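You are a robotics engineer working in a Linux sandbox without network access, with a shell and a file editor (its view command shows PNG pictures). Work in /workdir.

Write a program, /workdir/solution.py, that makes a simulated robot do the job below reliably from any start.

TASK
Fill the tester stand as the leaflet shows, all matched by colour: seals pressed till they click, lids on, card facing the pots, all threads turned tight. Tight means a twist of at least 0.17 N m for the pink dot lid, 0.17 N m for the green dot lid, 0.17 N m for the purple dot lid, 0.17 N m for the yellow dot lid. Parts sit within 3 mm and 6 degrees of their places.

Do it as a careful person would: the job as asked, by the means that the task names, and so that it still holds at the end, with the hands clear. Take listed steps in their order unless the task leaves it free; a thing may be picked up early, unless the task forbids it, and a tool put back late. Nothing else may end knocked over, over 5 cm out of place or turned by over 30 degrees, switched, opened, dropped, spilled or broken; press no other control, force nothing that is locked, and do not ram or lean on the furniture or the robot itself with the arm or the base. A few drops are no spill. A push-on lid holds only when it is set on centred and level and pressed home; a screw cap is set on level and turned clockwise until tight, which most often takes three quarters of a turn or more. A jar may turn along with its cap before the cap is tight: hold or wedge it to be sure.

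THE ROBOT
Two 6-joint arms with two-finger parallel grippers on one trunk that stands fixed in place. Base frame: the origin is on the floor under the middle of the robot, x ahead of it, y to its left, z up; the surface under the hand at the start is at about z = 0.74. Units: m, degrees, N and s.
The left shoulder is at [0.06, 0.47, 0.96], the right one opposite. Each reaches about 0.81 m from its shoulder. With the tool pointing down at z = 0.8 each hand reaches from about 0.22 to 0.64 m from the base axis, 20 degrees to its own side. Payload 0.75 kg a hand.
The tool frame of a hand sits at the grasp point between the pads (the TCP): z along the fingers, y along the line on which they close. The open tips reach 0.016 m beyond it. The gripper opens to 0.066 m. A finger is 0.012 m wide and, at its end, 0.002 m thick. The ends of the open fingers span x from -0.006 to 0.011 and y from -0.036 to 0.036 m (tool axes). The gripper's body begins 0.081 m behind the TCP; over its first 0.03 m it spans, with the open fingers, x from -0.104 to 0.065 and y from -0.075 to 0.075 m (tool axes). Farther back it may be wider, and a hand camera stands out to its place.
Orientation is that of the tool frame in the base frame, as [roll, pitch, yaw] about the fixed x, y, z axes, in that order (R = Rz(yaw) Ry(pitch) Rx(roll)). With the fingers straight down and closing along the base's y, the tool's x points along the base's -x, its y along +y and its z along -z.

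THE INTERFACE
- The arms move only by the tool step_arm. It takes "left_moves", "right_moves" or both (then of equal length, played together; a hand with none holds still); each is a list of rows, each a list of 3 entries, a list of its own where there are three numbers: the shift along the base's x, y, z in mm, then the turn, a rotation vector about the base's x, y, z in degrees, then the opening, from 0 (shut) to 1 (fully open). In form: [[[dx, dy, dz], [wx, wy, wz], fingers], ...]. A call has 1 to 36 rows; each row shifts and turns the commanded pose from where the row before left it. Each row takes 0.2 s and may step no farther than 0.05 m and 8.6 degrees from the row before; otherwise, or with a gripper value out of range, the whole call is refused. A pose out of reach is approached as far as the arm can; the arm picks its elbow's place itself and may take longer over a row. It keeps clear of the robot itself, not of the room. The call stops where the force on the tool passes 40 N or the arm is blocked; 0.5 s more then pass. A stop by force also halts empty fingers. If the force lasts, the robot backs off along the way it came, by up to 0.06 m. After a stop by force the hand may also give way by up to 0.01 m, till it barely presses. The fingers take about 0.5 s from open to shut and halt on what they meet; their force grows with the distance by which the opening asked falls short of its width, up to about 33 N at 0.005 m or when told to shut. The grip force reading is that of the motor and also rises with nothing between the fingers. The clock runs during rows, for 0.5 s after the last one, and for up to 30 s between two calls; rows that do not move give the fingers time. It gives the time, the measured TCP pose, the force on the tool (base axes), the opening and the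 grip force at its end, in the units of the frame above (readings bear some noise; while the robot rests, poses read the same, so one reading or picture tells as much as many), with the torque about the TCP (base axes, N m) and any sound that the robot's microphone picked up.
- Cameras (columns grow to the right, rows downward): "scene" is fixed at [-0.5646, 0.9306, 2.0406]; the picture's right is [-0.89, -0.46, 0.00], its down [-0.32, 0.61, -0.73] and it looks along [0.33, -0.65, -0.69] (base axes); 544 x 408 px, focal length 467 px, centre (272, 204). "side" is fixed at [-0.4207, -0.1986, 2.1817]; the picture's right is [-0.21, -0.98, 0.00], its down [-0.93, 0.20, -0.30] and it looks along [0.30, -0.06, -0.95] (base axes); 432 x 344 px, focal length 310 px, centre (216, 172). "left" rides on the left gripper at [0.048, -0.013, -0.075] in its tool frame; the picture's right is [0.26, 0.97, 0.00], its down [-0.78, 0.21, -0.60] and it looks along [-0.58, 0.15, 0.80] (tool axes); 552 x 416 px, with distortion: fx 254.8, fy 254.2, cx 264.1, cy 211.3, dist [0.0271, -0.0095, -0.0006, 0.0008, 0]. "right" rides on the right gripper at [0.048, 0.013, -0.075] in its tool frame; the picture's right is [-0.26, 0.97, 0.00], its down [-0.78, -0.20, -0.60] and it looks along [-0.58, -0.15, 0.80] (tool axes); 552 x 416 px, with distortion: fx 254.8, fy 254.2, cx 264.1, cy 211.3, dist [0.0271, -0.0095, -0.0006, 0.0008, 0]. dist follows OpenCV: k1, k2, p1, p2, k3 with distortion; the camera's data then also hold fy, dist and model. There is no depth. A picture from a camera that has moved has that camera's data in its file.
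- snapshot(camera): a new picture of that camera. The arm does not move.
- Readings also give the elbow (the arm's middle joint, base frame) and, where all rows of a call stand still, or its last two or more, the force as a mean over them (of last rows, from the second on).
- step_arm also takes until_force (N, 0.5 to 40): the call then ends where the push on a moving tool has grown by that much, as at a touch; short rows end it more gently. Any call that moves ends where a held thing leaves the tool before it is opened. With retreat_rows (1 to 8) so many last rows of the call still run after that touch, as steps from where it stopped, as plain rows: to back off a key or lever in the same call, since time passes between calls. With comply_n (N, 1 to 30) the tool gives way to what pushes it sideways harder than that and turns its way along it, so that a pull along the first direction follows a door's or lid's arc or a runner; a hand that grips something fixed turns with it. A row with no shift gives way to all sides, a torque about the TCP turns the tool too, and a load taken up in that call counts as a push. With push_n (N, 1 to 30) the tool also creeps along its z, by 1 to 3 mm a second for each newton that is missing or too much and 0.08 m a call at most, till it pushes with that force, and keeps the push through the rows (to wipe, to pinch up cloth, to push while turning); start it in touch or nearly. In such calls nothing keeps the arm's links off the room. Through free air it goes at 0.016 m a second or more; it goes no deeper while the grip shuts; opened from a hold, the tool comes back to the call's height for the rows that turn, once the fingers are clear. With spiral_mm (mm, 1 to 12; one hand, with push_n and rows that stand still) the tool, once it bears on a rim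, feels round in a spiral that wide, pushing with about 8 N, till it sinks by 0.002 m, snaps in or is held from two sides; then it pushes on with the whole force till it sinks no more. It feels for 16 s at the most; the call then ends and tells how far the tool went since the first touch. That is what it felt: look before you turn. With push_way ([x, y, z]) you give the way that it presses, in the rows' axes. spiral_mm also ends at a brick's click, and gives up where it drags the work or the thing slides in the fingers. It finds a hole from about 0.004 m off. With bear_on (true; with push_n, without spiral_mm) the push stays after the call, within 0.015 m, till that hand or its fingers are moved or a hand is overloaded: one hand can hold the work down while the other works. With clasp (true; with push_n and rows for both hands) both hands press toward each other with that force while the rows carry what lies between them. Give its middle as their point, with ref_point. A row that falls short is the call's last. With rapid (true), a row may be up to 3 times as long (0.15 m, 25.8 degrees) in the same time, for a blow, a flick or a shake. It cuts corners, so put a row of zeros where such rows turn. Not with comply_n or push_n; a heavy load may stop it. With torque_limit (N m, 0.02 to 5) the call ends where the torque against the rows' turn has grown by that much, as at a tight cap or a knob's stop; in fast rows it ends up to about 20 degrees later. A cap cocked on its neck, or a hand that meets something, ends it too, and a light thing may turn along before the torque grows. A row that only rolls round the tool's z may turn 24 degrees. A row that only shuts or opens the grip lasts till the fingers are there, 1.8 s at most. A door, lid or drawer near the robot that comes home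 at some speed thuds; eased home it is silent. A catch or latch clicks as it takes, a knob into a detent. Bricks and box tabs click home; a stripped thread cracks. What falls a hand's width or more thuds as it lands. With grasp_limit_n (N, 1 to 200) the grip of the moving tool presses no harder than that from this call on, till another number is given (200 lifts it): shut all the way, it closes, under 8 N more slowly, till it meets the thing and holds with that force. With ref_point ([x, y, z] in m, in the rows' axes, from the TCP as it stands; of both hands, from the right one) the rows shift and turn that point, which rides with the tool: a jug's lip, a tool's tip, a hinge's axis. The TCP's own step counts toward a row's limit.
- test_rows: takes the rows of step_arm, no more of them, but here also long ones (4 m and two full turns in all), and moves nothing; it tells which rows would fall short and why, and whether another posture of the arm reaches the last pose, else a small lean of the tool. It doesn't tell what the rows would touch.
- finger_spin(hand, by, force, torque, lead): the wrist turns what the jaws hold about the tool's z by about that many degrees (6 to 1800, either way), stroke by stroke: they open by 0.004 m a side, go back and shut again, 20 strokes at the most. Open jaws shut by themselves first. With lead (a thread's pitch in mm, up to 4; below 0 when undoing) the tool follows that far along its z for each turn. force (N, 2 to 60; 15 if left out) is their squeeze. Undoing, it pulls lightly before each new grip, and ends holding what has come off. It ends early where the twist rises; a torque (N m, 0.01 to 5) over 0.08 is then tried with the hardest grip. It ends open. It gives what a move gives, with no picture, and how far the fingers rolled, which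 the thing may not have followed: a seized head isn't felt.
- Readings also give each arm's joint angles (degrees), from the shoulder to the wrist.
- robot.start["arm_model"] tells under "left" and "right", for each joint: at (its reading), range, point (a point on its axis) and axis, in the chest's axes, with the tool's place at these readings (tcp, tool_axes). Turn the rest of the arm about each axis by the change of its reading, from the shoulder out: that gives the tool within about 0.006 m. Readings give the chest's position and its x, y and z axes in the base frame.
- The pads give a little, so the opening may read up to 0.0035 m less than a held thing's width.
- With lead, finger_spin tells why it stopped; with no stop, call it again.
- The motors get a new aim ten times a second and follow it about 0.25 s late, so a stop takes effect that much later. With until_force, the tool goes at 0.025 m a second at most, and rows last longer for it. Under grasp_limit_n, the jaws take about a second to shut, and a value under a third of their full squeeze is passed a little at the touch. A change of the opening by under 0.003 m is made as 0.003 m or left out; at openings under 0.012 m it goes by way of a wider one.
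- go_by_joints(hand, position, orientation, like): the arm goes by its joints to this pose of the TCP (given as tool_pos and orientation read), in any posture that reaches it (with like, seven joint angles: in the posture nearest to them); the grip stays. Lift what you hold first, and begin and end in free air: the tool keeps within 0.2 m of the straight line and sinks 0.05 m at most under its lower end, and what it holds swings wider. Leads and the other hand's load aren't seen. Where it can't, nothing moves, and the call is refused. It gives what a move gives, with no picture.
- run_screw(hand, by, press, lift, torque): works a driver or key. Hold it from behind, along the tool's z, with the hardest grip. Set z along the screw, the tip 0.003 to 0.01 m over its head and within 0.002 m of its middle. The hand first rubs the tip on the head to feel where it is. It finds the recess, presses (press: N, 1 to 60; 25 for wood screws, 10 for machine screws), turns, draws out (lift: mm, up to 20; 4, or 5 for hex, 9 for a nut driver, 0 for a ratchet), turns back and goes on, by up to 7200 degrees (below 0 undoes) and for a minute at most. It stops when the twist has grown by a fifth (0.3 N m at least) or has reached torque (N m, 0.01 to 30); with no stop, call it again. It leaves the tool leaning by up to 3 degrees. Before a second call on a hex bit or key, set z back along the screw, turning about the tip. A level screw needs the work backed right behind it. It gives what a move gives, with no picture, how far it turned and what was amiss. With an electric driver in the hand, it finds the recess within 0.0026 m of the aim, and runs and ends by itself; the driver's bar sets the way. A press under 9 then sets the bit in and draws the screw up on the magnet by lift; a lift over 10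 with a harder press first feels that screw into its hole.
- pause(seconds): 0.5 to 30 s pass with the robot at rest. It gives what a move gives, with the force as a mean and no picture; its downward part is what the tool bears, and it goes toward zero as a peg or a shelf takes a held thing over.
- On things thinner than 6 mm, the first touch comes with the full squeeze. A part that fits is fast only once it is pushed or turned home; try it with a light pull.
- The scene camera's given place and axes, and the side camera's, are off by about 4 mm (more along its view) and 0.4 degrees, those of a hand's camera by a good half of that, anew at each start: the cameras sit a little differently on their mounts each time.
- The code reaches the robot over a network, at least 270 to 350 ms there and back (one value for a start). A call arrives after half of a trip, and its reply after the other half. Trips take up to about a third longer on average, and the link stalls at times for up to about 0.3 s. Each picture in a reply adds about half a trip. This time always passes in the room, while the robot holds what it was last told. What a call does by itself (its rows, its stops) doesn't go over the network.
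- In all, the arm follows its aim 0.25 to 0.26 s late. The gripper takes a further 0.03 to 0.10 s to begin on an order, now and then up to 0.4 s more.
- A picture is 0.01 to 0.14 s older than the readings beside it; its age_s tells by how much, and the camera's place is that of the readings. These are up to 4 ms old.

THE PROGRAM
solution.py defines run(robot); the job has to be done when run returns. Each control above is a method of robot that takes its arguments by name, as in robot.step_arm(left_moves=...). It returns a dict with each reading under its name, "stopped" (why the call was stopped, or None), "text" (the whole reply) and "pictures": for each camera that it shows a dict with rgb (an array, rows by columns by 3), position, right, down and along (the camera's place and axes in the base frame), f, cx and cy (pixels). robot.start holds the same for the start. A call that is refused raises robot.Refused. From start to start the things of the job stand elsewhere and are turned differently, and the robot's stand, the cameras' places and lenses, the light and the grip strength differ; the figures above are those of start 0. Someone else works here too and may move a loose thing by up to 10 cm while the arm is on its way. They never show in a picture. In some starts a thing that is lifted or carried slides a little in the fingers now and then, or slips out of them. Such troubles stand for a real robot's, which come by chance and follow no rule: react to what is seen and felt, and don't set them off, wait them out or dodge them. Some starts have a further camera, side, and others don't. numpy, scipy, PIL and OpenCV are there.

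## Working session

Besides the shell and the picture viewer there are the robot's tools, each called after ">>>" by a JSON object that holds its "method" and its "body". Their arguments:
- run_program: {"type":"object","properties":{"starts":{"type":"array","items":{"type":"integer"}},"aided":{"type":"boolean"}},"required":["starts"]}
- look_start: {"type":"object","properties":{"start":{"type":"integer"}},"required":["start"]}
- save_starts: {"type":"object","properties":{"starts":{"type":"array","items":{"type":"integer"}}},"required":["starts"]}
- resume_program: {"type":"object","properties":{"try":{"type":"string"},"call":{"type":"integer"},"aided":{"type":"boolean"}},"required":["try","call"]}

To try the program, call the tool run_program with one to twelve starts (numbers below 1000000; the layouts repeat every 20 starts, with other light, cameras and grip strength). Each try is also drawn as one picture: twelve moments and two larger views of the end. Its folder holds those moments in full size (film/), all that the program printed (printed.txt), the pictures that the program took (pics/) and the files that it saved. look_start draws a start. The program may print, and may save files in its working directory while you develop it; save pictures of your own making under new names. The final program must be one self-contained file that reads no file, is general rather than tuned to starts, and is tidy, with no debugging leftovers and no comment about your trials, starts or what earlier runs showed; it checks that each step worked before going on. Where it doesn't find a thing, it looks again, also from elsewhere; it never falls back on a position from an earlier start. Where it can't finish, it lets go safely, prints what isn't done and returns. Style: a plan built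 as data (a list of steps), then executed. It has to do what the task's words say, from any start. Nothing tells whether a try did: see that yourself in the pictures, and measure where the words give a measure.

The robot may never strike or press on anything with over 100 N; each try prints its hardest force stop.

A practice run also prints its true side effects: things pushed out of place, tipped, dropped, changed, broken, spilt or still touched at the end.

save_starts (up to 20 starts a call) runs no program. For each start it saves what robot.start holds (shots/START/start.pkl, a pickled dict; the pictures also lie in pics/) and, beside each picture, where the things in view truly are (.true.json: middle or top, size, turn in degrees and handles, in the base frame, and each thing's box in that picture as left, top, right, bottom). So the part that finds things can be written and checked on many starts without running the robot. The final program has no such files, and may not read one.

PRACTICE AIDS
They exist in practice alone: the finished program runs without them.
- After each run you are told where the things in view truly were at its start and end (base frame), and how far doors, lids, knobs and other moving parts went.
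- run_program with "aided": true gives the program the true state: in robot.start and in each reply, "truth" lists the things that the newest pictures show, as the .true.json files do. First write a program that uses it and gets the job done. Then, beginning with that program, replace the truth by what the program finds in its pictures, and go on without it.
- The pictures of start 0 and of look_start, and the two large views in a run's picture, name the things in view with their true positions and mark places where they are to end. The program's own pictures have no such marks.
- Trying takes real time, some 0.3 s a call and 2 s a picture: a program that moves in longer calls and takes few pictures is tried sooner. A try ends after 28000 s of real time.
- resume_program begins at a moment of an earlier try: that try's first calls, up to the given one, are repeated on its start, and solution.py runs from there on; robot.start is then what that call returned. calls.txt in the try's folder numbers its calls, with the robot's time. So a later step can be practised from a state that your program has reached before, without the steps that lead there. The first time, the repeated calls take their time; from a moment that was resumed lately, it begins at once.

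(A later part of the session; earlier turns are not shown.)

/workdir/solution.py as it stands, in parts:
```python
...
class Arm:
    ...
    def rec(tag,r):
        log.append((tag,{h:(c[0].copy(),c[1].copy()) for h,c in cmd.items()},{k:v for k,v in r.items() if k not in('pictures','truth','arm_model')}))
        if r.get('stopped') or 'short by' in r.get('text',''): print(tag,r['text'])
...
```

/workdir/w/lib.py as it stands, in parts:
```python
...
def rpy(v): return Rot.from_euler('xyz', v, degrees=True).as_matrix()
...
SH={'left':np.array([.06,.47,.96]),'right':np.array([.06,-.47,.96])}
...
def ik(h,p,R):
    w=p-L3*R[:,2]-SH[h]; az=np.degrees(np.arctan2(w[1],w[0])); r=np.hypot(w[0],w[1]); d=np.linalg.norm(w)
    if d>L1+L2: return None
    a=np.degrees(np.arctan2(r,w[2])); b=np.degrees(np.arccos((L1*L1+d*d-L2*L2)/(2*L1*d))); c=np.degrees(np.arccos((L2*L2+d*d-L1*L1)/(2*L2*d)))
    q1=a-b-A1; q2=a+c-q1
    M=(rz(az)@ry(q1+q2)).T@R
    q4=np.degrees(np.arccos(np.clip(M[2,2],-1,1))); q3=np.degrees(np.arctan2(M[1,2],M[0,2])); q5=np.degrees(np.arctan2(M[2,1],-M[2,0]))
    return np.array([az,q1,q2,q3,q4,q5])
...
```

>>> {"method": "run_program", "body": {"starts": [10,0,3], "aided": true}}

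```text
start 10: the program ran to its end; ended at 144 s after 73 calls; force stops 0; side effects: none; picture: runs/008_start10/film.png
truly, at the start (base frame, m): tester stand middle [0.427, 0.032, 0.754], turned -169.0 degrees; pink pot middle [0.384, 0.362, 0.765], turned -88.0 degrees; green pot middle [0.3, 0.359, 0.765], turned -88.0 degrees; purple pot middle [0.394, 0.289, 0.765], turned 165.0 degrees; yellow pot middle [0.303, 0.275, 0.765], turned -88.0 degrees; header card middle [0.459, 0.322, 0.794], turned -88.0 degrees; pink seal middle [0.485, -0.188, 0.752], turned 90.0 degrees; pink dot lid middle [0.347, -0.272, 0.756], turned 90.0 degrees; green seal middle [0.278, -0.188, 0.752], turned 90.0 degrees; green dot lid middle [0.485, -0.272, 0.756], turned 90.0 degrees; purple seal middle [0.416, -0.188, 0.752], turned 90.0 degrees; purple dot lid middle [0.278, -0.272, 0.756], turned 90.0 degrees; yellow seal middle [0.347, -0.188, 0.752], turned 90.0 degrees; yellow dot lid middle [0.416, -0.272, 0.756], turned 90.0 degrees; lid tray middle [0.382, -0.23, 0.745], turned -90.0 degrees; pot tray middle [0.369, 0.319, 0.75], turned -88.0 degrees
truly, at the end (base frame, m): tester stand middle [0.427, 0.032, 0.754], turned -169.0 degrees; pink pot middle [0.384, 0.362, 0.765], turned -88.0 degrees; green pot middle [0.3, 0.359, 0.765], turned -88.0 degrees; purple pot middle [0.394, 0.289, 0.765], turned 165.0 degrees; yellow pot middle [0.303, 0.275, 0.765], turned -88.0 degrees; header card middle [0.459, 0.322, 0.794], turned -88.0 degrees; pink seal middle [0.485, -0.188, 0.752], turned 90.0 degrees; pink dot lid middle [0.347, -0.272, 0.756], turned 90.0 degrees; green seal middle [0.278, -0.188, 0.752], turned 90.0 degrees;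 green dot lid middle [0.485, -0.272, 0.756], turned 90.0 degrees; purple seal middle [0.416, -0.188, 0.752], turned 90.0 degrees; purple dot lid middle [0.278, -0.272, 0.756], turned 90.0 degrees; yellow seal middle [0.347, -0.188, 0.752], turned 90.0 degrees; yellow dot lid middle [0.416, -0.272, 0.756], turned 90.0 degrees; tester leaflet middle [0.731, -0.036, 0.873], turned -96.0 degrees; lid tray middle [0.382, -0.23, 0.745], turned -90.0 degrees
time_s: 6.7
left_tool_pos: [0.419, 0.2009, 0.946]
left_orientation: [179.5, -0.7, -179.8]
left_wrist_force: [1.6, -1.0, 1.6]
left_torque: [0.05, -0.01, 0.12]
left_gripper_width: 0.066
left_finger_force: 0.0
left_joint angles: [36.9, 20.6, 0.0, 83.8, 0.0, 76.5, 37.0]
left_elbow: [0.1889, 0.3728, 1.22
time_s: 7.9
left_tool_pos: [0.419, 0.2009, 0.9455]
left_orientation: [179.5, -0.7, -179.9]
left_wrist_force: [0.8, -0.7, 2.0]
left_torque: [0.07, 0.04, 0.04]
left_gripper_width: 0.066
left_finger_force: 0.0
left_joint angles: [36.9, 20.6, 0.0, 83.8, 0.0, 76.4, 36.9]
left_elbow: [0.1889, 0.3728, 1.22

start 0: the program ran to its end; ended at 143 s after 73 calls; force stops 0; side effects: none; picture: runs/008_start0/film.png
truly, at the start (base frame, m): tester stand middle [0.49, 0.049, 0.754], turned -119.0 degrees; pink pot middle [0.438, 0.367, 0.765], turned -90.0 degrees; green pot middle [0.354, 0.367, 0.765], turned -90.0 degrees; purple pot middle [0.461, 0.28, 0.765], turned -78.0 degrees; yellow pot middle [0.354, 0.283, 0.765], turned -90.0 degrees; header card middle [0.511, 0.325, 0.794], turned -90.0 degrees; pink seal middle [0.535, -0.211, 0.752], turned 87.0 degrees; pink dot lid middle [0.393, -0.288, 0.756], turned 87.0 degrees; green seal middle [0.329, -0.201, 0.752], turned 87.0 degrees;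 green dot lid middle [0.531, -0.295, 0.756], turned 87.0 degrees; purple seal middle [0.467, -0.208, 0.752], turned 87.0 degrees; purple dot lid middle [0.325, -0.285, 0.756], turned 87.0 degrees; yellow seal middle [0.398, -0.205, 0.752], turned 87.0 degrees; yellow dot lid middle [0.462, -0.292, 0.756], turned 87.0 degrees; lid tray middle [0.43, -0.248, 0.745], turned -93.0 degrees; pot tray middle [0.422, 0.325, 0.75], turned -90.0 degrees
truly, at the end (base frame, m): tester stand middle [0.49, 0.049, 0.754], turned -119.0 degrees; pink pot middle [0.438, 0.367, 0.765], turned -90.0 degrees; green pot middle [0.354, 0.367, 0.765], turned -90.0 degrees; purple pot middle [0.461, 0.28, 0.765], turned -78.0 degrees; yellow pot middle [0.354, 0.283, 0.765], turned -90.0 degrees; header card middle [0.511, 0.325, 0.794], turned -90.0 degrees; pink seal middle [0.535, -0.211, 0.752], turned 87.0 degrees; pink dot lid middle [0.393, -0.288, 0.756], turned 87.0 degrees; green seal middle [0.329, -0.201, 0.752], turned 87.0 degrees; green dot lid middle [0.531, -0.295, 0.756], turned 87.0 degrees; purple seal middle [0.467, -0.208, 0.752], turned 87.0 degrees; purple dot lid middle [0.325, -0.285, 0.756], turned 87.0 degrees; yellow seal middle [0.398, -0.205, 0.752], turned 87.0 degrees; yellow dot lid middle [0.462, -0.292, 0.756], turned 87.0 degrees; tester leaflet middle [0.765, 0.018, 0.873], turned -79.0 degrees; lid tray middle [0.43, -0.248, 0.745], turned -93.0 degrees
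time_s: 6.7
left_tool_pos: [0.4182, 0.2001, 0.936]
left_orientation: [178.8, -1.5, -179.9]
left_wrist_force: [5.8, -4.7, -0.6]
left_torque: [-0.01, 0.06, 0.07]
left_gripper_width: 0.0659
left_finger_force: 0.0
left_joint angles: [37.0, 21.7, 0.0, 84.0, 0.0, 76.2, 37.1]
left_elbow: [0.1931, 0.3699, 1
time_s: 8.1
left_tool_pos: [0.418, 0.2003, 0.9358]
left_orientation: [178.8, -1.4, 179.9]
left_wrist_force: [5.7, -5.4, -0.2]
left_torque: [0.04, 0.09, 0.08]
left_gripper_width: 0.0659
left_finger_force: 0.0
left_joint angles: [37.0, 21.7, 0.0, 84.1, 0.0, 76.1, 36.9]
left_elbow: [0.1931, 0.3699, 1.2

start 3: the program ran to its end; ended at 141 s after 73 calls; force stops 0; side effects: none; picture: runs/008_start3/film.png
truly, at the start (base frame, m): tester stand middle [0.5, 0.052, 0.754], turned -99.0 degrees; pink pot middle [0.438, 0.367, 0.765], turned -90.0 degrees; green pot middle [0.354, 0.367, 0.765], turned -90.0 degrees; purple pot middle [0.438, 0.283, 0.765], turned -90.0 degrees; yellow pot middle [0.354, 0.283, 0.765], turned -90.0 degrees; header card middle [0.511, 0.325, 0.794], turned -90.0 degrees; pink seal middle [0.539, -0.198, 0.752], turned 87.0 degrees; pink dot lid middle [0.397, -0.275, 0.756], turned 87.0 degrees; green seal middle [0.332, -0.187, 0.752], turned 87.0 degrees; green dot lid middle [0.534, -0.282, 0.756], turned 87.0 degrees; purple seal middle [0.47, -0.194, 0.752], turned 87.0 degrees; purple dot lid middle [0.328, -0.271, 0.756], turned 87.0 degrees; yellow seal middle [0.393, -0.165, 0.753], turned 69.0 degrees; yellow dot lid middle [0.465, -0.278, 0.756], turned 87.0 degrees; lid tray middle [0.433, -0.234, 0.745], turned -93.0 degrees; pot tray middle [0.422, 0.325, 0.75], turned -90.0 degrees
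truly, at the end (base frame, m): tester stand middle [0.5, 0.052, 0.754], turned -99.0 degrees; pink pot middle [0.438, 0.367, 0.765], turned -90.0 degrees; green pot middle [0.354, 0.367, 0.765], turned -90.0 degrees; purple pot middle [0.438, 0.283, 0.765], turned -90.0 degrees; yellow pot middle [0.354, 0.283, 0.765], turned -90.0 degrees; header card middle [0.511, 0.325, 0.794], turned -90.0 degrees; pink seal middle [0.539, -0.198, 0.752], turned 87.0 degrees; pink dot lid middle [0.397, -0.275, 0.756], turned 87.0 degrees; green seal middle [0.332, -0.187, 0.752], turned 87.0 degrees; green dot lid middle [0.534, -0.282, 0.756], turned 87.0 degrees; purple seal middle [0.47, -0.194, 0.752], turned 87.0 degrees; purple dot lid middle [0.328, -0.271, 0.756], turned 87.0 degrees; yellow seal middle [0.393, -0.165, 0.753], turned 69.0 degrees; yellow dot lid middle [0.465, -0.278, 0.756], turned 87.0 degrees; tester leaflet middle [0.742, 0.003, 0.873], turned -91.0 degrees; lid tray middle [0.433, -0.234, 0.745], turned -93.0 degrees
time_s: 6.2
left_tool_pos: [0.4194, 0.2009, 0.9362]
left_orientation: [178.8, -1.4, -179.6]
left_wrist_force: [5.9, -5.4, -0.4]
left_torque: [0.04, 0.04, 0.07]
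left_gripper_width: 0.0659
left_finger_force: 0.2
left_joint angles: [36.8, 21.7, 0.0, 83.9, -0.1, 76.3, 37.2]
left_elbow: [0.193, 0.37, 1.2
time_s: 7.6
left_tool_pos: [0.4191, 0.201, 0.9362]
left_orientation: [178.8, -1.4, -179.7]
left_wrist_force: [6.5, -4.6, 0.2]
left_torque: [0.08, 0.04, 0.08]
left_gripper_width: 0.0659
left_finger_force: 0.1
left_joint angles: [36.8, 21.7, 0.0, 84.0, -0.1, 76.2, 37.1]
left_elbow: [0.193, 0.37, 1.217
```

```bash
cd /workdir/w; cat > t.py <<'E'
from lib import *
import sys
np.set_printoptions(precision=2,suppress=True,linewidth=200,floatmode='fixed',sign=' ')
for s,h in ((0,'right'),(10,'right')):
  L=pickle.load(open(f'../runs/008_start{s}/log.pkl','rb'))
  for i,(tag,cmd,rep) in enumerate(L[:42]):
    pm=np.array(rep[h+'_tool_pos']); Rm=rpy(rep[h+'_orientation']); q=ik(h,pm,Rm)
    if h in cmd: a=ik(h,*cmd[h]); print(i,tag[0][:5].ljust(5),'%5.1f'%rep['time_s'],a-q,(pm-cmd[h][0])*1000)
    else: print(i,tag,pm*1000)
E
python t.py
```

```text
0 ('start',) [ 354.30 -221.30 1050.90]
1 ('pause', 1) [ 353.90 -221.10 1050.90]
2 ('zero',) [ 353.90 -221.10 1050.90]
3 ('pause', 1) [ 353.90 -221.10 1050.90]
4 ('joints', 'left') [ 353.90 -221.10 1050.90]
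5 joint   8.1 [-0.27 -0.23 -1.04 -0.03 -0.09 -0.35] [-5.60 -1.50 -7.00]
6 pause   9.4 [-0.28 -0.28 -1.04  0.03  0.04 -0.38] [-5.20 -1.30 -7.40]
7 pause  12.2 [-0.25 -0.34 -0.96  0.03  0.02 -0.35] [-4.80 -1.30 -7.50]
8 zero   13.3 [-0.24 -0.37 -0.91  0.03  0.01 -0.34] [-4.60 -1.30 -7.50]
9 pause  15.1 [-0.23 -0.41 -0.84  0.03 -0.03 -0.33] [-4.40 -1.20 -7.40]
10 move   16.2 [-0.22 -0.42 -0.81  0.03 -0.04 -0.32] [-4.30 -1.20 -7.40]
11 pause  17.5 [-0.24 -0.42 -0.80  0.10  0.02 -0.35] [-4.00 -1.10 -7.30]
12 pause  20.4 [-0.19 -0.41 -0.81  0.01  0.08 -0.28] [-3.80 -1.10 -7.30]
13 step   21.4 [ 0.19 -0.28 -1.19 -0.05  0.35  0.27] [-2.68 -3.90 -8.19]
14 pause  22.8 [ 0.15 -0.32 -1.10 -0.05  0.29  0.23] [-2.68 -3.50 -7.99]
15 pause  26.6 [ 0.17 -0.40 -0.95 -0.05  0.22  0.24] [-2.28 -3.30 -7.89]
16 step   27.6 [-0.25 -1.73 -0.23 -0.01 -0.04 -0.33] [ -2.60   0.50 -14.70]
17 pause  29.0 [-0.22 -1.63 -0.32  0.05  0.03 -0.32] [ -2.50   0.10 -14.40]
18 pause  32.9 [-0.22 -1.57 -0.38  0.05  0.03 -0.32] [ -2.70  -0.10 -14.20]
19 small  33.9 [-0.04 -1.10 -0.25 -0.10  0.10 -0.00] [-1.36 -0.24 -9.87]
20 small  35.0 [-0.29 -0.77 -0.40  0.13  0.34  0.26] [-1.91  0.84 -7.99]
21 small  36.1 [-0.37 -0.86 -0.64  0.11 -0.03  0.10] [-4.30 -0.12 -9.83]
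22 small  37.1 [-0.40 -1.01 -0.57 -0.12  0.14  0.50] [ -4.16   1.24 -10.67]
23 small  38.2 [-0.26 -1.62 -0.66 -0.09  0.23  0.24] [ -3.62   0.32 -15.86]
24 dithe  40.4 [-0.23 -1.54 -0.50  0.08 -0.28  0.04] [ -3.92  -0.88 -14.36]
25 pause  44.3 [-0.22 -1.49 -0.47  0.06 -0.21  0.05] [ -3.62  -0.68 -13.86]
26 move   47.8 [ 0.32 -0.19 -1.86  0.02  0.64 -0.57] [ -1.20  -5.10 -11.50]
27 pause  49.1 [ 0.31 -0.19 -1.86  0.02  0.74 -0.59] [ -1.00  -4.80 -11.50]
28 pause  51.9 [ 0.28 -0.28 -1.65  0.02  0.63 -0.52] [ -1.00  -4.40 -11.30]
29 step   53.0 [-0.09 -0.24 -1.75  0.40  0.49  0.40] [ -2.88  -3.16 -11.38]
30 pause  54.3 [-0.12 -0.26 -1.72  0.39  0.48  0.27] [ -3.08  -2.86 -11.38]
31 pause  58.2 [-0.12 -0.40 -1.45  0.39  0.36  0.27] [ -2.78  -2.66 -11.38]
32 step   59.2 [-0.14 -1.97 -0.11 -0.06 -0.32 -0.44] [ -3.20  -0.60 -19.80]
33 pause  60.6 [-0.14 -1.95 -0.12  0.04 -0.33 -0.43] [ -3.00  -0.90 -19.70]
34 pause  64.4 [-0.13 -1.76 -0.42  0.04 -0.12 -0.43] [ -3.10  -1.00 -19.40]
35 small  65.5 [ 0.26 -2.01 -0.74  0.26  0.31 -0.10] [  0.21  -4.35 -23.47]
36 small  66.6 [-0.04 -2.52 -0.55  0.12 -0.43 -0.20] [ -3.55  -2.93 -27.57]
37 small  67.6 [-0.05 -2.52 -0.52 -0.05 -0.27 -0.13] [ -3.33  -1.81 -27.49]
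38 small  68.7 [ 0.22 -2.06 -0.30  0.04  0.04 -0.38] [  0.08  -2.96 -21.79]
39 small  69.8 [ 0.24 -2.09 -0.40  0.12  0.06 -0.45] [  0.26  -3.41 -22.58]
40 dithe  72.1 [ 0.14 -1.72 -0.84  0.01  0.42 -0.06] [ -0.64  -2.31 -21.28]
41 pause  75.9 [ 0.12 -1.66 -0.81  0.02  0.04  0.03] [ -1.64  -3.01 -20.58]
0 ('start',) [ 364.00 -203.20  975.80]
1 ('pause', 1) [ 364.10 -203.10  975.70]
2 ('zero',) [ 364.10 -203.10  975.70]
3 ('pause', 1) [ 364.10 -203.10  975.70]
4 ('joints', 'left') [ 364.20 -203.00  975.70]
5 joint   7.9 [-0.06 -0.10 -1.40 -0.08  0.06 -0.03] [-5.70 -3.30 -7.80]
6 pause   9.3 [-0.10 -0.35 -1.17 -0.08  0.08  0.03] [-5.00 -2.40 -8.60]
7 pause  12.1 [-0.12 -0.37 -1.10 -0.02  0.11 -0.01] [-4.60 -2.20 -8.40]
8 zero   13.2 [-0.09 -0.38 -1.06 -0.02  0.08  0.02] [-4.40 -2.30 -8.30]
9 pause  15.0 [-0.08 -0.33 -1.12 -0.04  0.23  0.04] [-4.20 -2.20 -8.20]
10 move   16.1 [-0.06 -0.36 -1.08 -0.04  0.21  0.05] [-4.00 -2.20 -8.20]
11 pause  17.4 [-0.07 -0.38 -1.04 -0.04  0.20  0.05] [-3.90 -2.10 -8.20]
12 pause  20.3 [-0.04 -0.44 -0.93 -0.04  0.15  0.08] [-3.50 -2.10 -8.10]
13 step   21.4 [-0.03 -0.29 -1.23  0.25  0.27  0.09] [-3.48 -3.60 -8.39]
14 pause  22.7 [-0.04 -0.34 -1.14 -0.04  0.20  0.14] [-3.98 -2.70 -8.29]
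15 pause  26.6 [ 0.01 -0.39 -0.99 -0.11  0.17  0.20] [-3.48 -2.40 -7.99]
16 step   27.7 [-0.02 -1.86  0.26 -0.15 -0.42 -0.17] [ -1.00   0.10 -13.30]
17 pause  29.1 [-0.02 -1.81  0.18 -0.15 -0.39 -0.16] [ -1.20  -0.10 -13.30]
18 pause  32.9 [-0.01 -1.72  0.07 -0.15 -0.37 -0.15] [ -1.50  -0.40 -13.10]
19 small  34.1 [ 0.18 -1.25 -0.02 -0.04  0.10 -0.10] [ 0.64 -1.14 -9.87]
20 small  35.1 [-0.10 -1.03  0.13  0.07 -0.14 -0.02] [-0.51  0.24 -7.39]
21 small  36.4 [-0.28 -1.10 -0.15  0.21  0.02 -0.14] [-1.70  0.58 -9.33]
22 small  37.4 [-0.21 -1.24 -0.18  0.04 -0.15  0.35] [ -2.36   0.14 -10.47]
23 small  38.5 [-0.11 -1.93 -0.22 -0.12 -0.26  0.21] [ -2.72  -0.38 -16.06]
24 dithe  40.8 [-0.08 -1.60 -0.18  0.14 -0.45  0.07] [ -2.42  -1.48 -13.26]
25 pause  44.7 [-0.07 -1.53 -0.23  0.12 -0.34  0.08] [ -2.22  -1.38 -12.96]
26 move   48.1 [ 0.29 -0.35 -1.57  0.04  0.32 -0.21] [ -1.60  -5.00 -11.60]
27 pause  49.5 [ 0.28 -0.51 -1.23  0.04  0.14 -0.12] [ -1.30  -4.70 -11.40]
28 pause  52.4 [ 0.28 -0.49 -1.24  0.04  0.23 -0.12] [ -1.10  -4.50 -11.20]
29 step   53.5 [ 0.00 -0.29 -1.58  0.30  0.47  0.39] [ -2.18  -3.26 -10.98]
30 pause  54.8 [-0.03 -0.31 -1.55  0.29  0.46  0.35] [ -2.38  -2.96 -10.98]
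31 pause  58.7 [-0.02 -0.25 -1.65  0.29  0.61  0.26] [ -2.18  -2.86 -10.98]
32 step   59.9 [ 0.11 -1.76 -0.01 -0.05 -0.23 -0.09] [ -1.00  -2.00 -17.30]
33 pause  61.3 [ 0.12 -1.70 -0.27 -0.05 -0.02 -0.09] [ -1.10  -2.10 -18.10]
34 pause  65.2 [ 0.10 -1.61 -0.43 -0.05  0.04 -0.01] [ -1.40  -2.10 -18.00]
35 small  66.2 [ 0.07 -2.22 -0.51  0.38 -0.01  0.21] [ -1.09  -3.55 -24.37]
36 small  67.2 [-0.19 -2.50 -0.40  0.11 -0.49 -0.14] [ -4.25  -1.63 -26.67]
37 small  68.3 [-0.21 -2.04 -0.54  0.03  0.07 -0.38] [ -3.03   0.09 -22.89]
38 small  69.3 [ 0.08 -1.68 -0.23  0.03 -0.02 -0.33] [ -0.62  -1.66 -17.69]
39 small  70.4 [ 0.16 -2.12  0.13  0.22 -0.53 -0.33] [ -0.24  -3.31 -20.18]
40 dithe  72.6 [-0.09 -2.15  0.18  0.12 -0.36 -0.09] [ -1.54  -0.61 -20.18]
41 pause  76.5 [-0.09 -2.10  0.14  0.12 -0.37 -0.09] [ -1.64  -0.71 -19.88]
```

```bash
cd /workdir/w; cat > t.py <<'E'
from lib import *
np.set_printoptions(precision=2,suppress=True,linewidth=200,floatmode='fixed',sign=' ')
def qq(h,rep):
    j=np.array(rep[h+'_joint angles'])[[0,1,3,4,5,6]]*([-1,1,1,-1,1,-1] if h=='left' else 1)
    p=np.array(rep[h+'_tool_pos']); R=rpy(rep[h+'_orientation']); q=ik(h,p,R); return q,j
D=[]
for s in (0,10,3):
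 for h in SH:
  L=pickle.load(open(f'../runs/008_start{s}/log.pkl','rb')); prev=None; dq=[]
  rows=[]
  for i,(tag,cmd,rep) in enumerate(L):
    if h not in cmd: continue
    q,j=qq(h,rep); a=ik(h,*cmd[h]); dq.append(j-q)
    if prev is not None: rows.append((tag[0],a,q,a-prev[0],q-prev[1]))
    prev=(a,q)
  print(s,h,'j-q',np.mean(dq,0),np.std(dq,0))
  for k in (4,):
   pass
  # steps
  for n,(t,a,q,da,d) in enumerate(rows):
    if t=='step' and da[1]>0:
        t2,a2,q2,da2,d2=rows[n+3]
        l1=rows[n+1][1]-rows[n+1][2]; l2=rows[n+4][1]-rows[n+4][2]
        print('   q',q.round(0),'sag',(l1+l2)/2,'play',np.abs(l1-l2)/2)
  lag=np.array([a-q for t,a,q,da,d in rows]); print('   range',lag.min(0),lag.max(0))
E
python t.py
```

```text
0 left j-q [-0.00  0.12 -0.11  0.00  0.02  0.04] [ 0.03  0.05  0.09  0.05  0.07  0.06]
   q [-39.00  22.00  83.00  -2.00  78.00 -39.00] sag [ 0.04 -1.17 -0.49 -0.10 -0.08 -0.04] play [ 0.09  0.70  0.43  0.15  0.22  0.23]
   q [-40.00  50.00  39.00  -2.00  94.00   0.00] sag [ 0.03 -1.27 -0.83 -0.02  0.25  0.00] play [ 0.01  0.52  0.24  0.07  0.31  0.34]
   q [-34.00  -0.00 117.00  -2.00  66.00  66.00] sag [-0.13 -0.66 -0.49  0.04 -0.14 -0.23] play [ 0.21  0.50  0.42  0.12  0.31  0.34]
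   q [-33.00  44.00  53.00  -2.00  61.00  -2.00] sag [-0.02 -1.55 -0.33  0.14 -0.42 -0.16] play [ 0.01  0.67  0.10  0.18  0.06  0.18]
   range [-0.38 -2.40 -1.92 -0.44 -0.70 -0.62] [ 0.36 -0.08  0.33  0.31  0.74  0.81]
0 right j-q [-0.00  0.12 -0.11  0.00  0.03 -0.05] [ 0.03  0.05  0.08  0.05  0.07  0.05]
   q [ 39.00  22.00  83.00   2.00  78.00  39.00] sag [-0.04 -0.98 -0.71  0.00  0.16 -0.04] play [ 0.19  0.65  0.39  0.05  0.13  0.28]
   q [ 41.00  50.00  40.00   2.00  94.00   0.00] sag [-0.13 -1.10 -0.92  0.22  0.08 -0.08] play [ 0.01  0.85  0.80  0.17  0.41  0.35]
   q [ 34.00  -0.00 117.00   2.00  66.00 -66.00] sag [-0.06 -0.63 -0.49  0.19 -0.04 -0.21] play [ 0.37  0.49  0.47  0.01  0.20  0.52]
   q [ 33.00  44.00  54.00   1.00  61.00   3.00] sag [ 0.01 -1.16 -0.83 -0.03  0.00  0.16] play [ 0.02  0.81  0.57  0.08  0.06  0.18]
   range [-0.45 -2.52 -1.86 -0.33 -0.58 -0.72] [ 0.39 -0.11  0.13  0.40  0.74  0.50]
10 left j-q [-0.01  0.12 -0.11  0.01  0.02  0.03] [ 0.04  0.05  0.08  0.05  0.07  0.05]
   q [-39.00  22.00  83.00  -2.00  78.00 -39.00] sag [-0.02 -1.14 -0.44 -0.10 -0.15 -0.04] play [ 0.15  0.59  0.27  0.17  0.03  0.13]
   q [-40.00  50.00  39.00  -2.00  94.00  -0.00] sag [-0.02 -1.48 -0.41 -0.01  0.05  0.15] play [ 0.02  0.82  0.45  0.16  0.18  0.11]
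   q [-34.00  -0.00 117.00  -2.00  66.00  66.00] sag [-0.08 -0.57 -0.73  0.05  0.12 -0.24] play [ 0.31  0.43  0.36  0.09  0.11  0.51]
   q [-33.00  44.00  53.00  -1.00  61.00  -3.00] sag [-0.01 -1.36 -0.65  0.04 -0.08  0.07] play [ 0.04  0.75  0.25  0.31  0.00  0.09]
   range [-0.39 -2.67 -1.63 -0.28 -0.83 -0.75] [ 0.38 -0.10  0.48  0.35  0.45  0.47]
10 right j-q [ 0.00  0.13 -0.13  0.00  0.05 -0.04] [ 0.04  0.05  0.08  0.05  0.06  0.06]
   q [ 39.00  22.00  83.00   2.00  78.00  39.00] sag [-0.03 -1.07 -0.48 -0.09 -0.09 -0.01] play [ 0.01  0.74  0.66  0.06  0.29  0.15]
   q [ 40.00  50.00  39.00   2.00  94.00   0.00] sag [ 0.04 -1.00 -0.91  0.12  0.22  0.13] play [ 0.07  0.70  0.64  0.17  0.24  0.22]
   q [ 34.00  -0.00 117.00   2.00  66.00 -66.00] sag [-0.04 -0.56 -0.57 -0.01  0.05  0.10] play [ 0.21  0.40  0.41  0.15  0.06  0.28]
   q [ 33.00  44.00  54.00   2.00  61.00   2.00] sag [ 0.09 -1.02 -1.05 -0.09  0.13  0.09] play [ 0.03  0.77  0.61  0.05  0.19  0.52]
   range [-0.31 -2.50 -1.66 -0.25 -0.54 -0.58] [ 0.37  0.01  0.26  0.38  0.61  0.68]
3 left j-q [-0.01  0.13 -0.13 -0.00  0.04  0.05] [ 0.04  0.06  0.10  0.05  0.07  0.05]
   q [-39.00  22.00  83.00  -2.00  78.00 -38.00] sag [ 0.06 -0.99 -0.63 -0.04  0.06  0.02] play [ 0.18  0.54  0.33  0.24  0.04  0.36]
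   q [-40.00  50.00  38.00  -2.00  95.00  -0.00] sag [-0.12 -1.62 -0.07  0.02 -0.32 -0.19] play [ 0.03  0.79  0.51  0.21  0.12  0.11]
   q [-34.00  -1.00 118.00  -2.00  65.00  66.00] sag [ 0.07 -0.13 -1.07  0.07  0.15  0.15] play [ 0.31  0.42  0.56  0.09  0.22  0.36]
   q [-33.00  44.00  53.00  -2.00  61.00  -2.00] sag [ 0.02 -1.14 -0.52  0.07 -0.49 -0.01] play [ 0.14  0.77  0.55  0.11  0.13  0.35]
   range [-0.30 -2.43 -1.78 -0.37 -0.71 -0.59] [ 0.47  0.39  0.44  0.35  0.49  0.61]
3 right j-q [-0.01  0.13 -0.11  0.00  0.01 -0.04] [ 0.04  0.05  0.10  0.05  0.08  0.06]
   q [ 39.00  22.00  83.00   2.00  78.00  39.00] sag [ 0.05 -1.12 -0.68 -0.03  0.23  0.01] play [ 0.26  0.69  0.54  0.21  0.24  0.25]
   q [ 40.00  50.00  39.00   2.00  94.00   0.00] sag [ 0.03 -1.24 -0.57  0.07 -0.13  0.05] play [ 0.06  0.63  0.13  0.11  0.04  0.09]
   q [ 34.00  -0.00 117.00   2.00  65.00 -66.00] sag [ 0.12 -0.54 -0.62  0.04  0.06  0.19] play [ 0.22  0.48  0.57  0.18  0.34  0.23]
   q [ 32.00  44.00  53.00   2.00  61.00   2.00] sag [ 0.22 -1.49  0.04 -0.27 -0.44  0.28] play [ 0.02  0.76  0.67  0.32  0.21  0.06]
   range [-0.37 -2.26 -1.44 -0.58 -0.80 -0.63] [ 0.44 -0.01  0.78  0.22  0.52  0.61]
```

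```bash
cd /workdir/w; cat > t.py <<'E'
from lib import *
import matplotlib; matplotlib.use('Agg'); import matplotlib.pyplot as plt
def jq(h,rep): return np.array(rep[h+'_joint angles'])[[0,1,3,4,5,6]]*([-1,1,1,-1,1,-1] if h=='left' else 1)-[0,.12,-.11,0,0,0]
fig,ax=plt.subplots(6,1,figsize=(15,13))
for s in (0,10,3):
 for h in SH:
  L=pickle.load(open(f'../runs/008_start{s}/log.pkl','rb')); X=[]
  for i,(tag,cmd,rep) in enumerate(L):
    if i<5: continue
    X.append((ik(h,*cmd[h])-jq(h,rep))*([-1,1,1,-1,1,-1] if h=='left' else 1))
  X=np.array(X)
  for k in range(6): ax[k].plot(X[:,k],'.-',label=f'{s}{h}')
tags=[t[0][0][:2] for t in L[5:]]
for a in ax: a.grid(); a.set_xticks(range(len(tags))); a.set_xticklabels(tags,fontsize=7)
ax[0].legend(ncol=6); plt.tight_layout(); plt.savefig('a.png',dpi=90)
E
python t.py 2>&1 | tail -3
```

```text
    import matplotlib; matplotlib.use('Agg'); import matplotlib.pyplot as plt
    ^^^^^^^^^^^^^^^^^
ModuleNotFoundError: No module named 'matplotlib'
```

View /workdir/w/a.png

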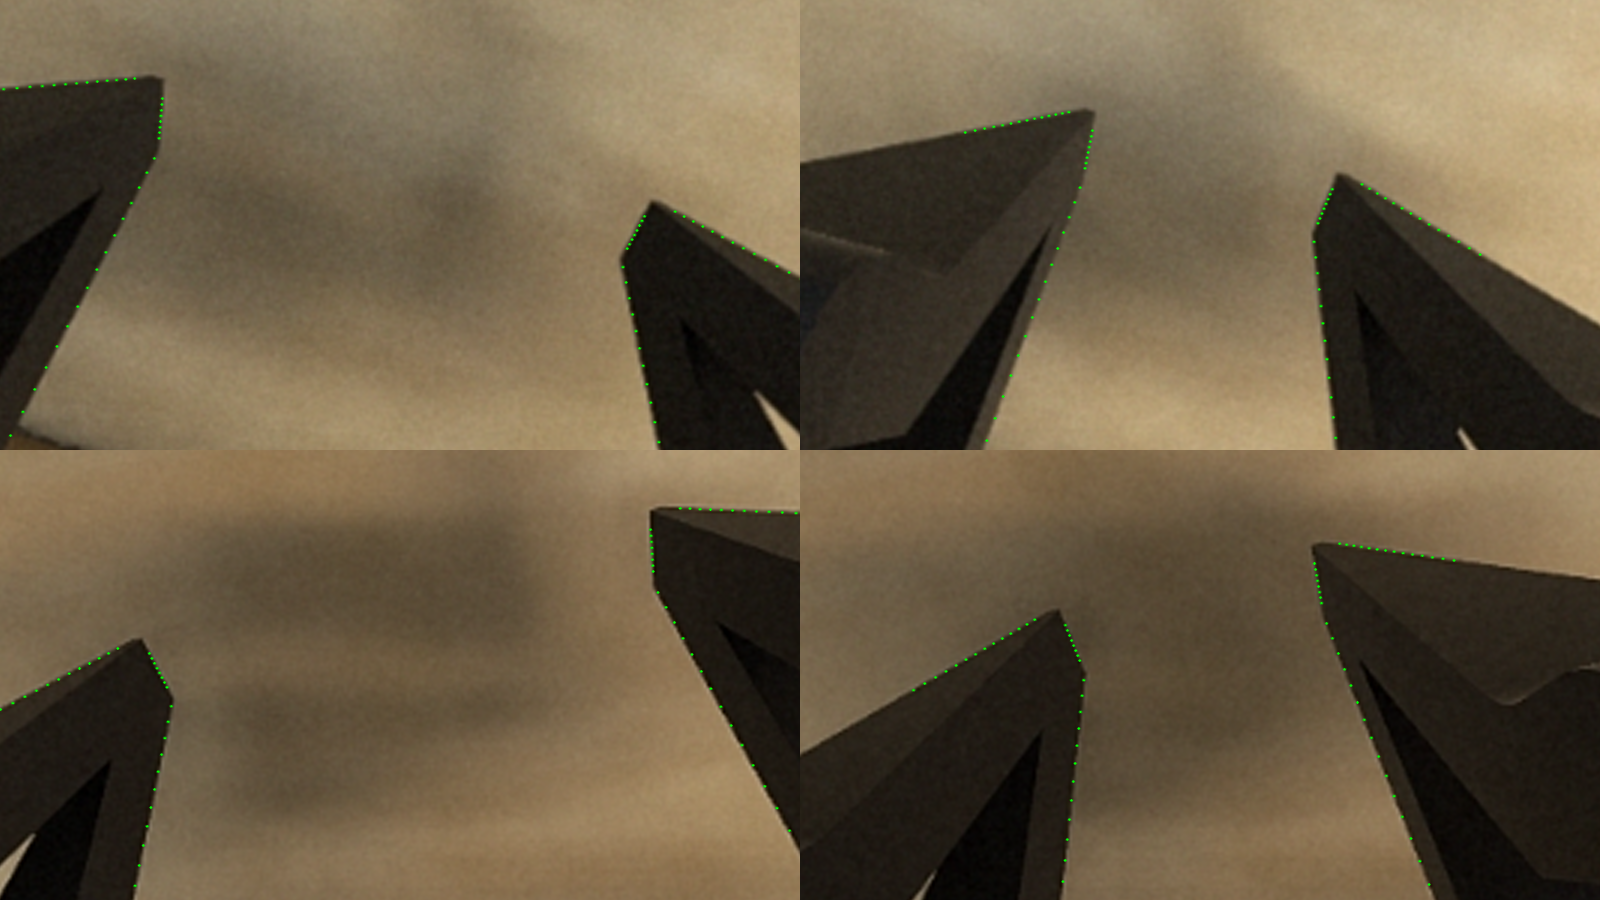

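```bash
cd /workdir/w; cat > plot.py <<'E'
import numpy as np, cv2
COL=[(0,0,220),(0,140,255),(0,160,0),(160,200,0),(220,0,0),(200,0,200),(0,0,0),(120,120,120)]
def plot(panels,out,tags=None,W=1400,H=190):
    ims=[]
    for series in panels:
        im=np.full((H,W,3),255,np.uint8); lo=min(np.nanmin(s) for s in series); hi=max(np.nanmax(s) for s in series); n=max(len(s) for s in series)
        Y=lambda v:int(H-14-(v-lo)/(hi-lo+1e-9)*(H-22)); X=lambda i:int(50+i*(W-60)/max(n-1,1))
        for v in np.linspace(lo,hi,5): cv2.line(im,(45,Y(v)),(W,Y(v)),(225,225,225)); cv2.putText(im,'%.2f'%v,(0,Y(v)+4),0,.4,(0,0,0))
        for k,s in enumerate(series):
            cv2.polylines(im,[np.array([(X(i),Y(v)) for i,v in enumerate(s)],np.int32)],False,COL[k%8],1,cv2.LINE_AA)
        for i,t in enumerate(tags or []): cv2.putText(im,t,(X(i)-6,H-2),0,.33,(0,0,0))
        ims.append(im)
    cv2.imwrite(out,np.vstack(ims))
E
cat > t.py <<'E'
from lib import *
from plot import plot
def jq(h,rep): return np.array(rep[h+'_joint angles'])[[0,1,3,4,5,6]]*([-1,1,1,-1,1,-1] if h=='left' else 1)-[0,.12,-.11,0,0,0]
P=[[] for k in range(6)]
for s in (0,10,3):
 for h in SH:
  L=pickle.load(open(f'../runs/008_start{s}/log.pkl','rb')); X=[]
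  for i,(tag,cmd,rep) in enumerate(L):
    if i<5: continue
    X.append((ik(h,*cmd[h])-jq(h,rep))*([-1,1,1,-1,1,-1] if h=='left' else 1))
  X=np.array(X)
  for k in range(6): P[k].append(X[:,k])
plot(P,'a.png',[t[0][0][:2] for t in L[5:]])
E
python t.py 2>&1 | tail -3
```

```text
(no output)
```

View /workdir/w/a.png

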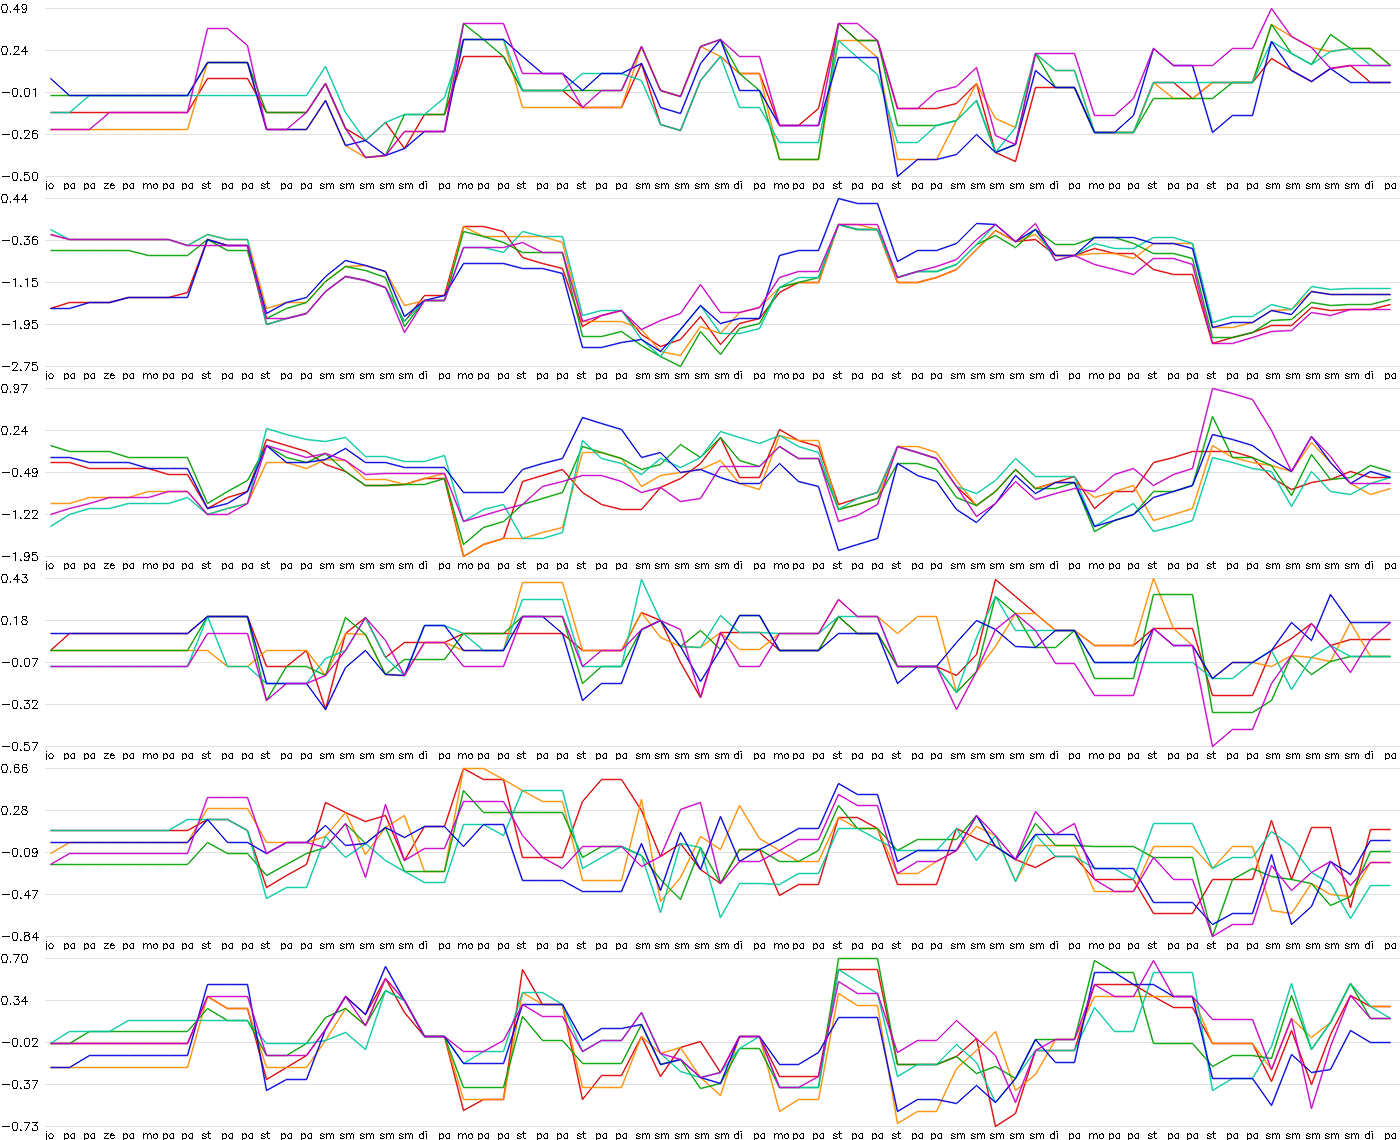

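```bash
cd /workdir/w; cat > core.py <<'E'
import numpy as np
import cv2
from scipy.optimize import least_squares
from scipy.spatial.transform import Rotation

DOWN = np.diag([-1.0, 1.0, -1.0])
UP = np.array([0.0, 0.0, 1.0])
SHOULDER = {'left': np.array([0.06, 0.47, 0.96]), 'right': np.array([0.06, -0.47, 0.96])}
UPPER_ARM, FOREARM, HAND = np.array([0.06, 0.0, 0.3]), 0.3, 0.2
JOINT_STIFFNESS = np.radians([43, 265, 227, 10, 37, 10.4])


def turn(vector):
    return Rotation.from_rotvec(vector, degrees=True).as_matrix()


def rz(angle):
    return turn([0, 0, angle])


def ry(angle):
    return turn([0, angle, 0])


def rotvec(R):
    return Rotation.from_matrix(R).as_rotvec(degrees=True)


def wrap(angle, period=360.0):
    return (angle + period / 2) % period - period / 2


def bearing(v):
    return np.degrees(np.arctan2(v[1], v[0]))


def at_height(p, z):
    return np.array([p[0], p[1], z])


norm = np.linalg.norm


def forward(hand, q):
    """Tool position, tool axes and Jacobian (per degree) at the joint angles q."""
    R0 = rz(q[0])
    R1 = R0 @ ry(q[1])
    R2 = R1 @ ry(q[2])
    R3 = R2 @ rz(q[3])
    R4 = R3 @ ry(q[4])
    R5 = R4 @ rz(q[5])
    base = SHOULDER[hand]
    elbow = base + R1 @ UPPER_ARM
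    wrist = elbow + R2[:, 2] * FOREARM
    p = wrist + R5[:, 2] * HAND
    axes = [(base, R0[:, 2]), (base, R0[:, 1]), (elbow, R1[:, 1]), (elbow, R2[:, 2]), (wrist, R3[:, 1]), (wrist, R4[:, 2])]
    J = np.array([np.r_[np.cross(a, p - o), a] for o, a in axes]).T * np.pi / 180
    return p, R5, J


def inverse(hand, p, R):
    w = p - HAND * R[:, 2] - SHOULDER[hand]
    upper = norm(UPPER_ARM)
    d = min(norm(w), upper + FOREARM - 1e-4)
    line = np.degrees(np.arctan2(np.hypot(w[0], w[1]), w[2]))
    shoulder = line - np.degrees(np.arccos((upper ** 2 + d * d - FOREARM ** 2) / (2 * upper * d)) + np.arctan2(UPPER_ARM[0], UPPER_ARM[2]))
    forearm = line + np.degrees(np.arccos((FOREARM ** 2 + d * d - upper ** 2) / (2 * FOREARM * d)))
    M = (rz(bearing(w)) @ ry(forearm)).T @ R
    return np.array([bearing(w), shoulder, forearm - shoulder, bearing(M[:2, 2]),
                     np.degrees(np.arccos(np.clip(M[2, 2], -1, 1))), bearing([-M[2, 0], M[2, 1]])])
E
cat > s2.py <<'E'
import pickle
np.set_printoptions(precision=1,suppress=True,linewidth=200,floatmode='fixed',sign=' ')
class Arm:
    def __init__(s,robot,h):
        s.r=robot; s.h=h; s.read(robot.start); s.bias=np.zeros(6); s.g=1.0
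        s.cmd=None
    def read(s,r):
        h=s.h; s.p=np.array(r[h+'_tool_pos'])
        q=np.array(r[h+'_joint angles'])[[0,1,3,4,5,6]]*([-1,1,1,-1,1,-1] if h=='left' else 1)
        p,R,J=forward(h,q); s.q=q+np.linalg.pinv(J[:3])@(s.p-p); s.R=forward(h,s.q)[1]
    def lag(s,q):
        r=norm((forward(s.h,q)[0]-SHOULDER[s.h])[:2])
        return np.array([0,-2.2*r,-.6,0,0,0]), np.array([.24,.2+r,.45,.13,.18,.25])
    def home(s,p,R):
        s.read(s.r.go_by_joints(hand=s.h,position=list(p),orientation=Rotation.from_matrix(R).as_euler('xyz',degrees=True).tolist())); s.cmd=(np.array(p),R)
    def play(s,path,still=0):
        rows=[]; qp=s.q.copy(); way=np.zeros(6); q0=s.q.copy()
        for q in path:
            mv=np.abs(q-qp)>.02; way=np.where(mv,np.sign(q-qp),way); qp=np.where(mv,q,qp)
            sag,pl=s.lag(q); aim=q+sag+s.bias+pl*way
            p,R,_=forward(s.h,aim); rows.append([((p-s.cmd[0])*1000).tolist(),rotvec(R@s.cmd[1].T).tolist(),s.g]); s.cmd=(p,R)
        rows+=[[[0,0,0],[0,0,0],s.g]]*still
        r=s.r.step_arm(**{s.h+'_moves':rows}); s.read(r)
        if r['stopped'] or 'short by' in r['text']: print(r['text'])
        s.bias+=np.where(way!=0,path[-1]-s.q,0)
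    def go(s,p,R,step=.04):
        w=rotvec(R@s.R.T); n=int(max(1,np.ceil(norm(p-s.p)/step),np.ceil(norm(w)/5)))
        s.play([inverse(s.h,s.p+(p-s.p)*k/n,turn(w*k/n)@s.R) for k in range(1,n+1)])
    def trim(s,p,R,joints,n=1,still=0):
        J=forward(s.h,s.q)[2]; e=np.r_[p-s.p,np.radians(rotvec(R@s.R.T))]
        W=np.array([1,1,1 if 1 in joints else 0,.002,.002,.05])
        d=np.zeros(6); d[joints]=np.linalg.lstsq(J[:,joints]*W[:,None],e*W,rcond=None)[0]
        d[np.abs(d)<.06]=0
        s.play([s.q+d*k/n for k in range(1,n+1)],still)
    def err(s,p,R):
        return str(rz(-s.q[0])@(s.p-p)*1000)
def run(robot):
    rng=np.random.default_rng(0); out=[]
    for h in SHOULDER:
        a=Arm(robot,h); sg=1 if h=='left' else -1
        a.home([.4,.25*sg,.95],DOWN)
        for i in range(6):
            r=rng.uniform(.33,.57); az=rng.uniform(20,42); p=SHOULDER[h]+rz(-sg*az)@[r,0,-.03]; R=rz(rng.uniform(-60,60))@DOWN
            E=[]; rec=lambda: E.append(np.r_[rz(-a.q[0])@(a.p-p)*1000,norm(rotvec(R@a.R.T)[:2])])
            a.go(p+[0,0,.03],R); a.go(p,R,.02); rec()
            for k in range(3): a.trim(p,R,[3,4,5]); rec()
            p=at_height(p,a.p[2]-.01); a.trim(p,R,[1,3,4,5],3); rec()
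            for k in range(2): a.trim(p,R,[3,4,5]); rec()
            out.append(E)
    pickle.dump(out,open('log.pkl','wb')); print('rms\n',np.sqrt((np.array(out)**2).mean(0)).T,'\nmax\n',np.abs(out).max(0).T)
E
cat core.py s2.py > ../solution.py
```

```text
(no output)
```

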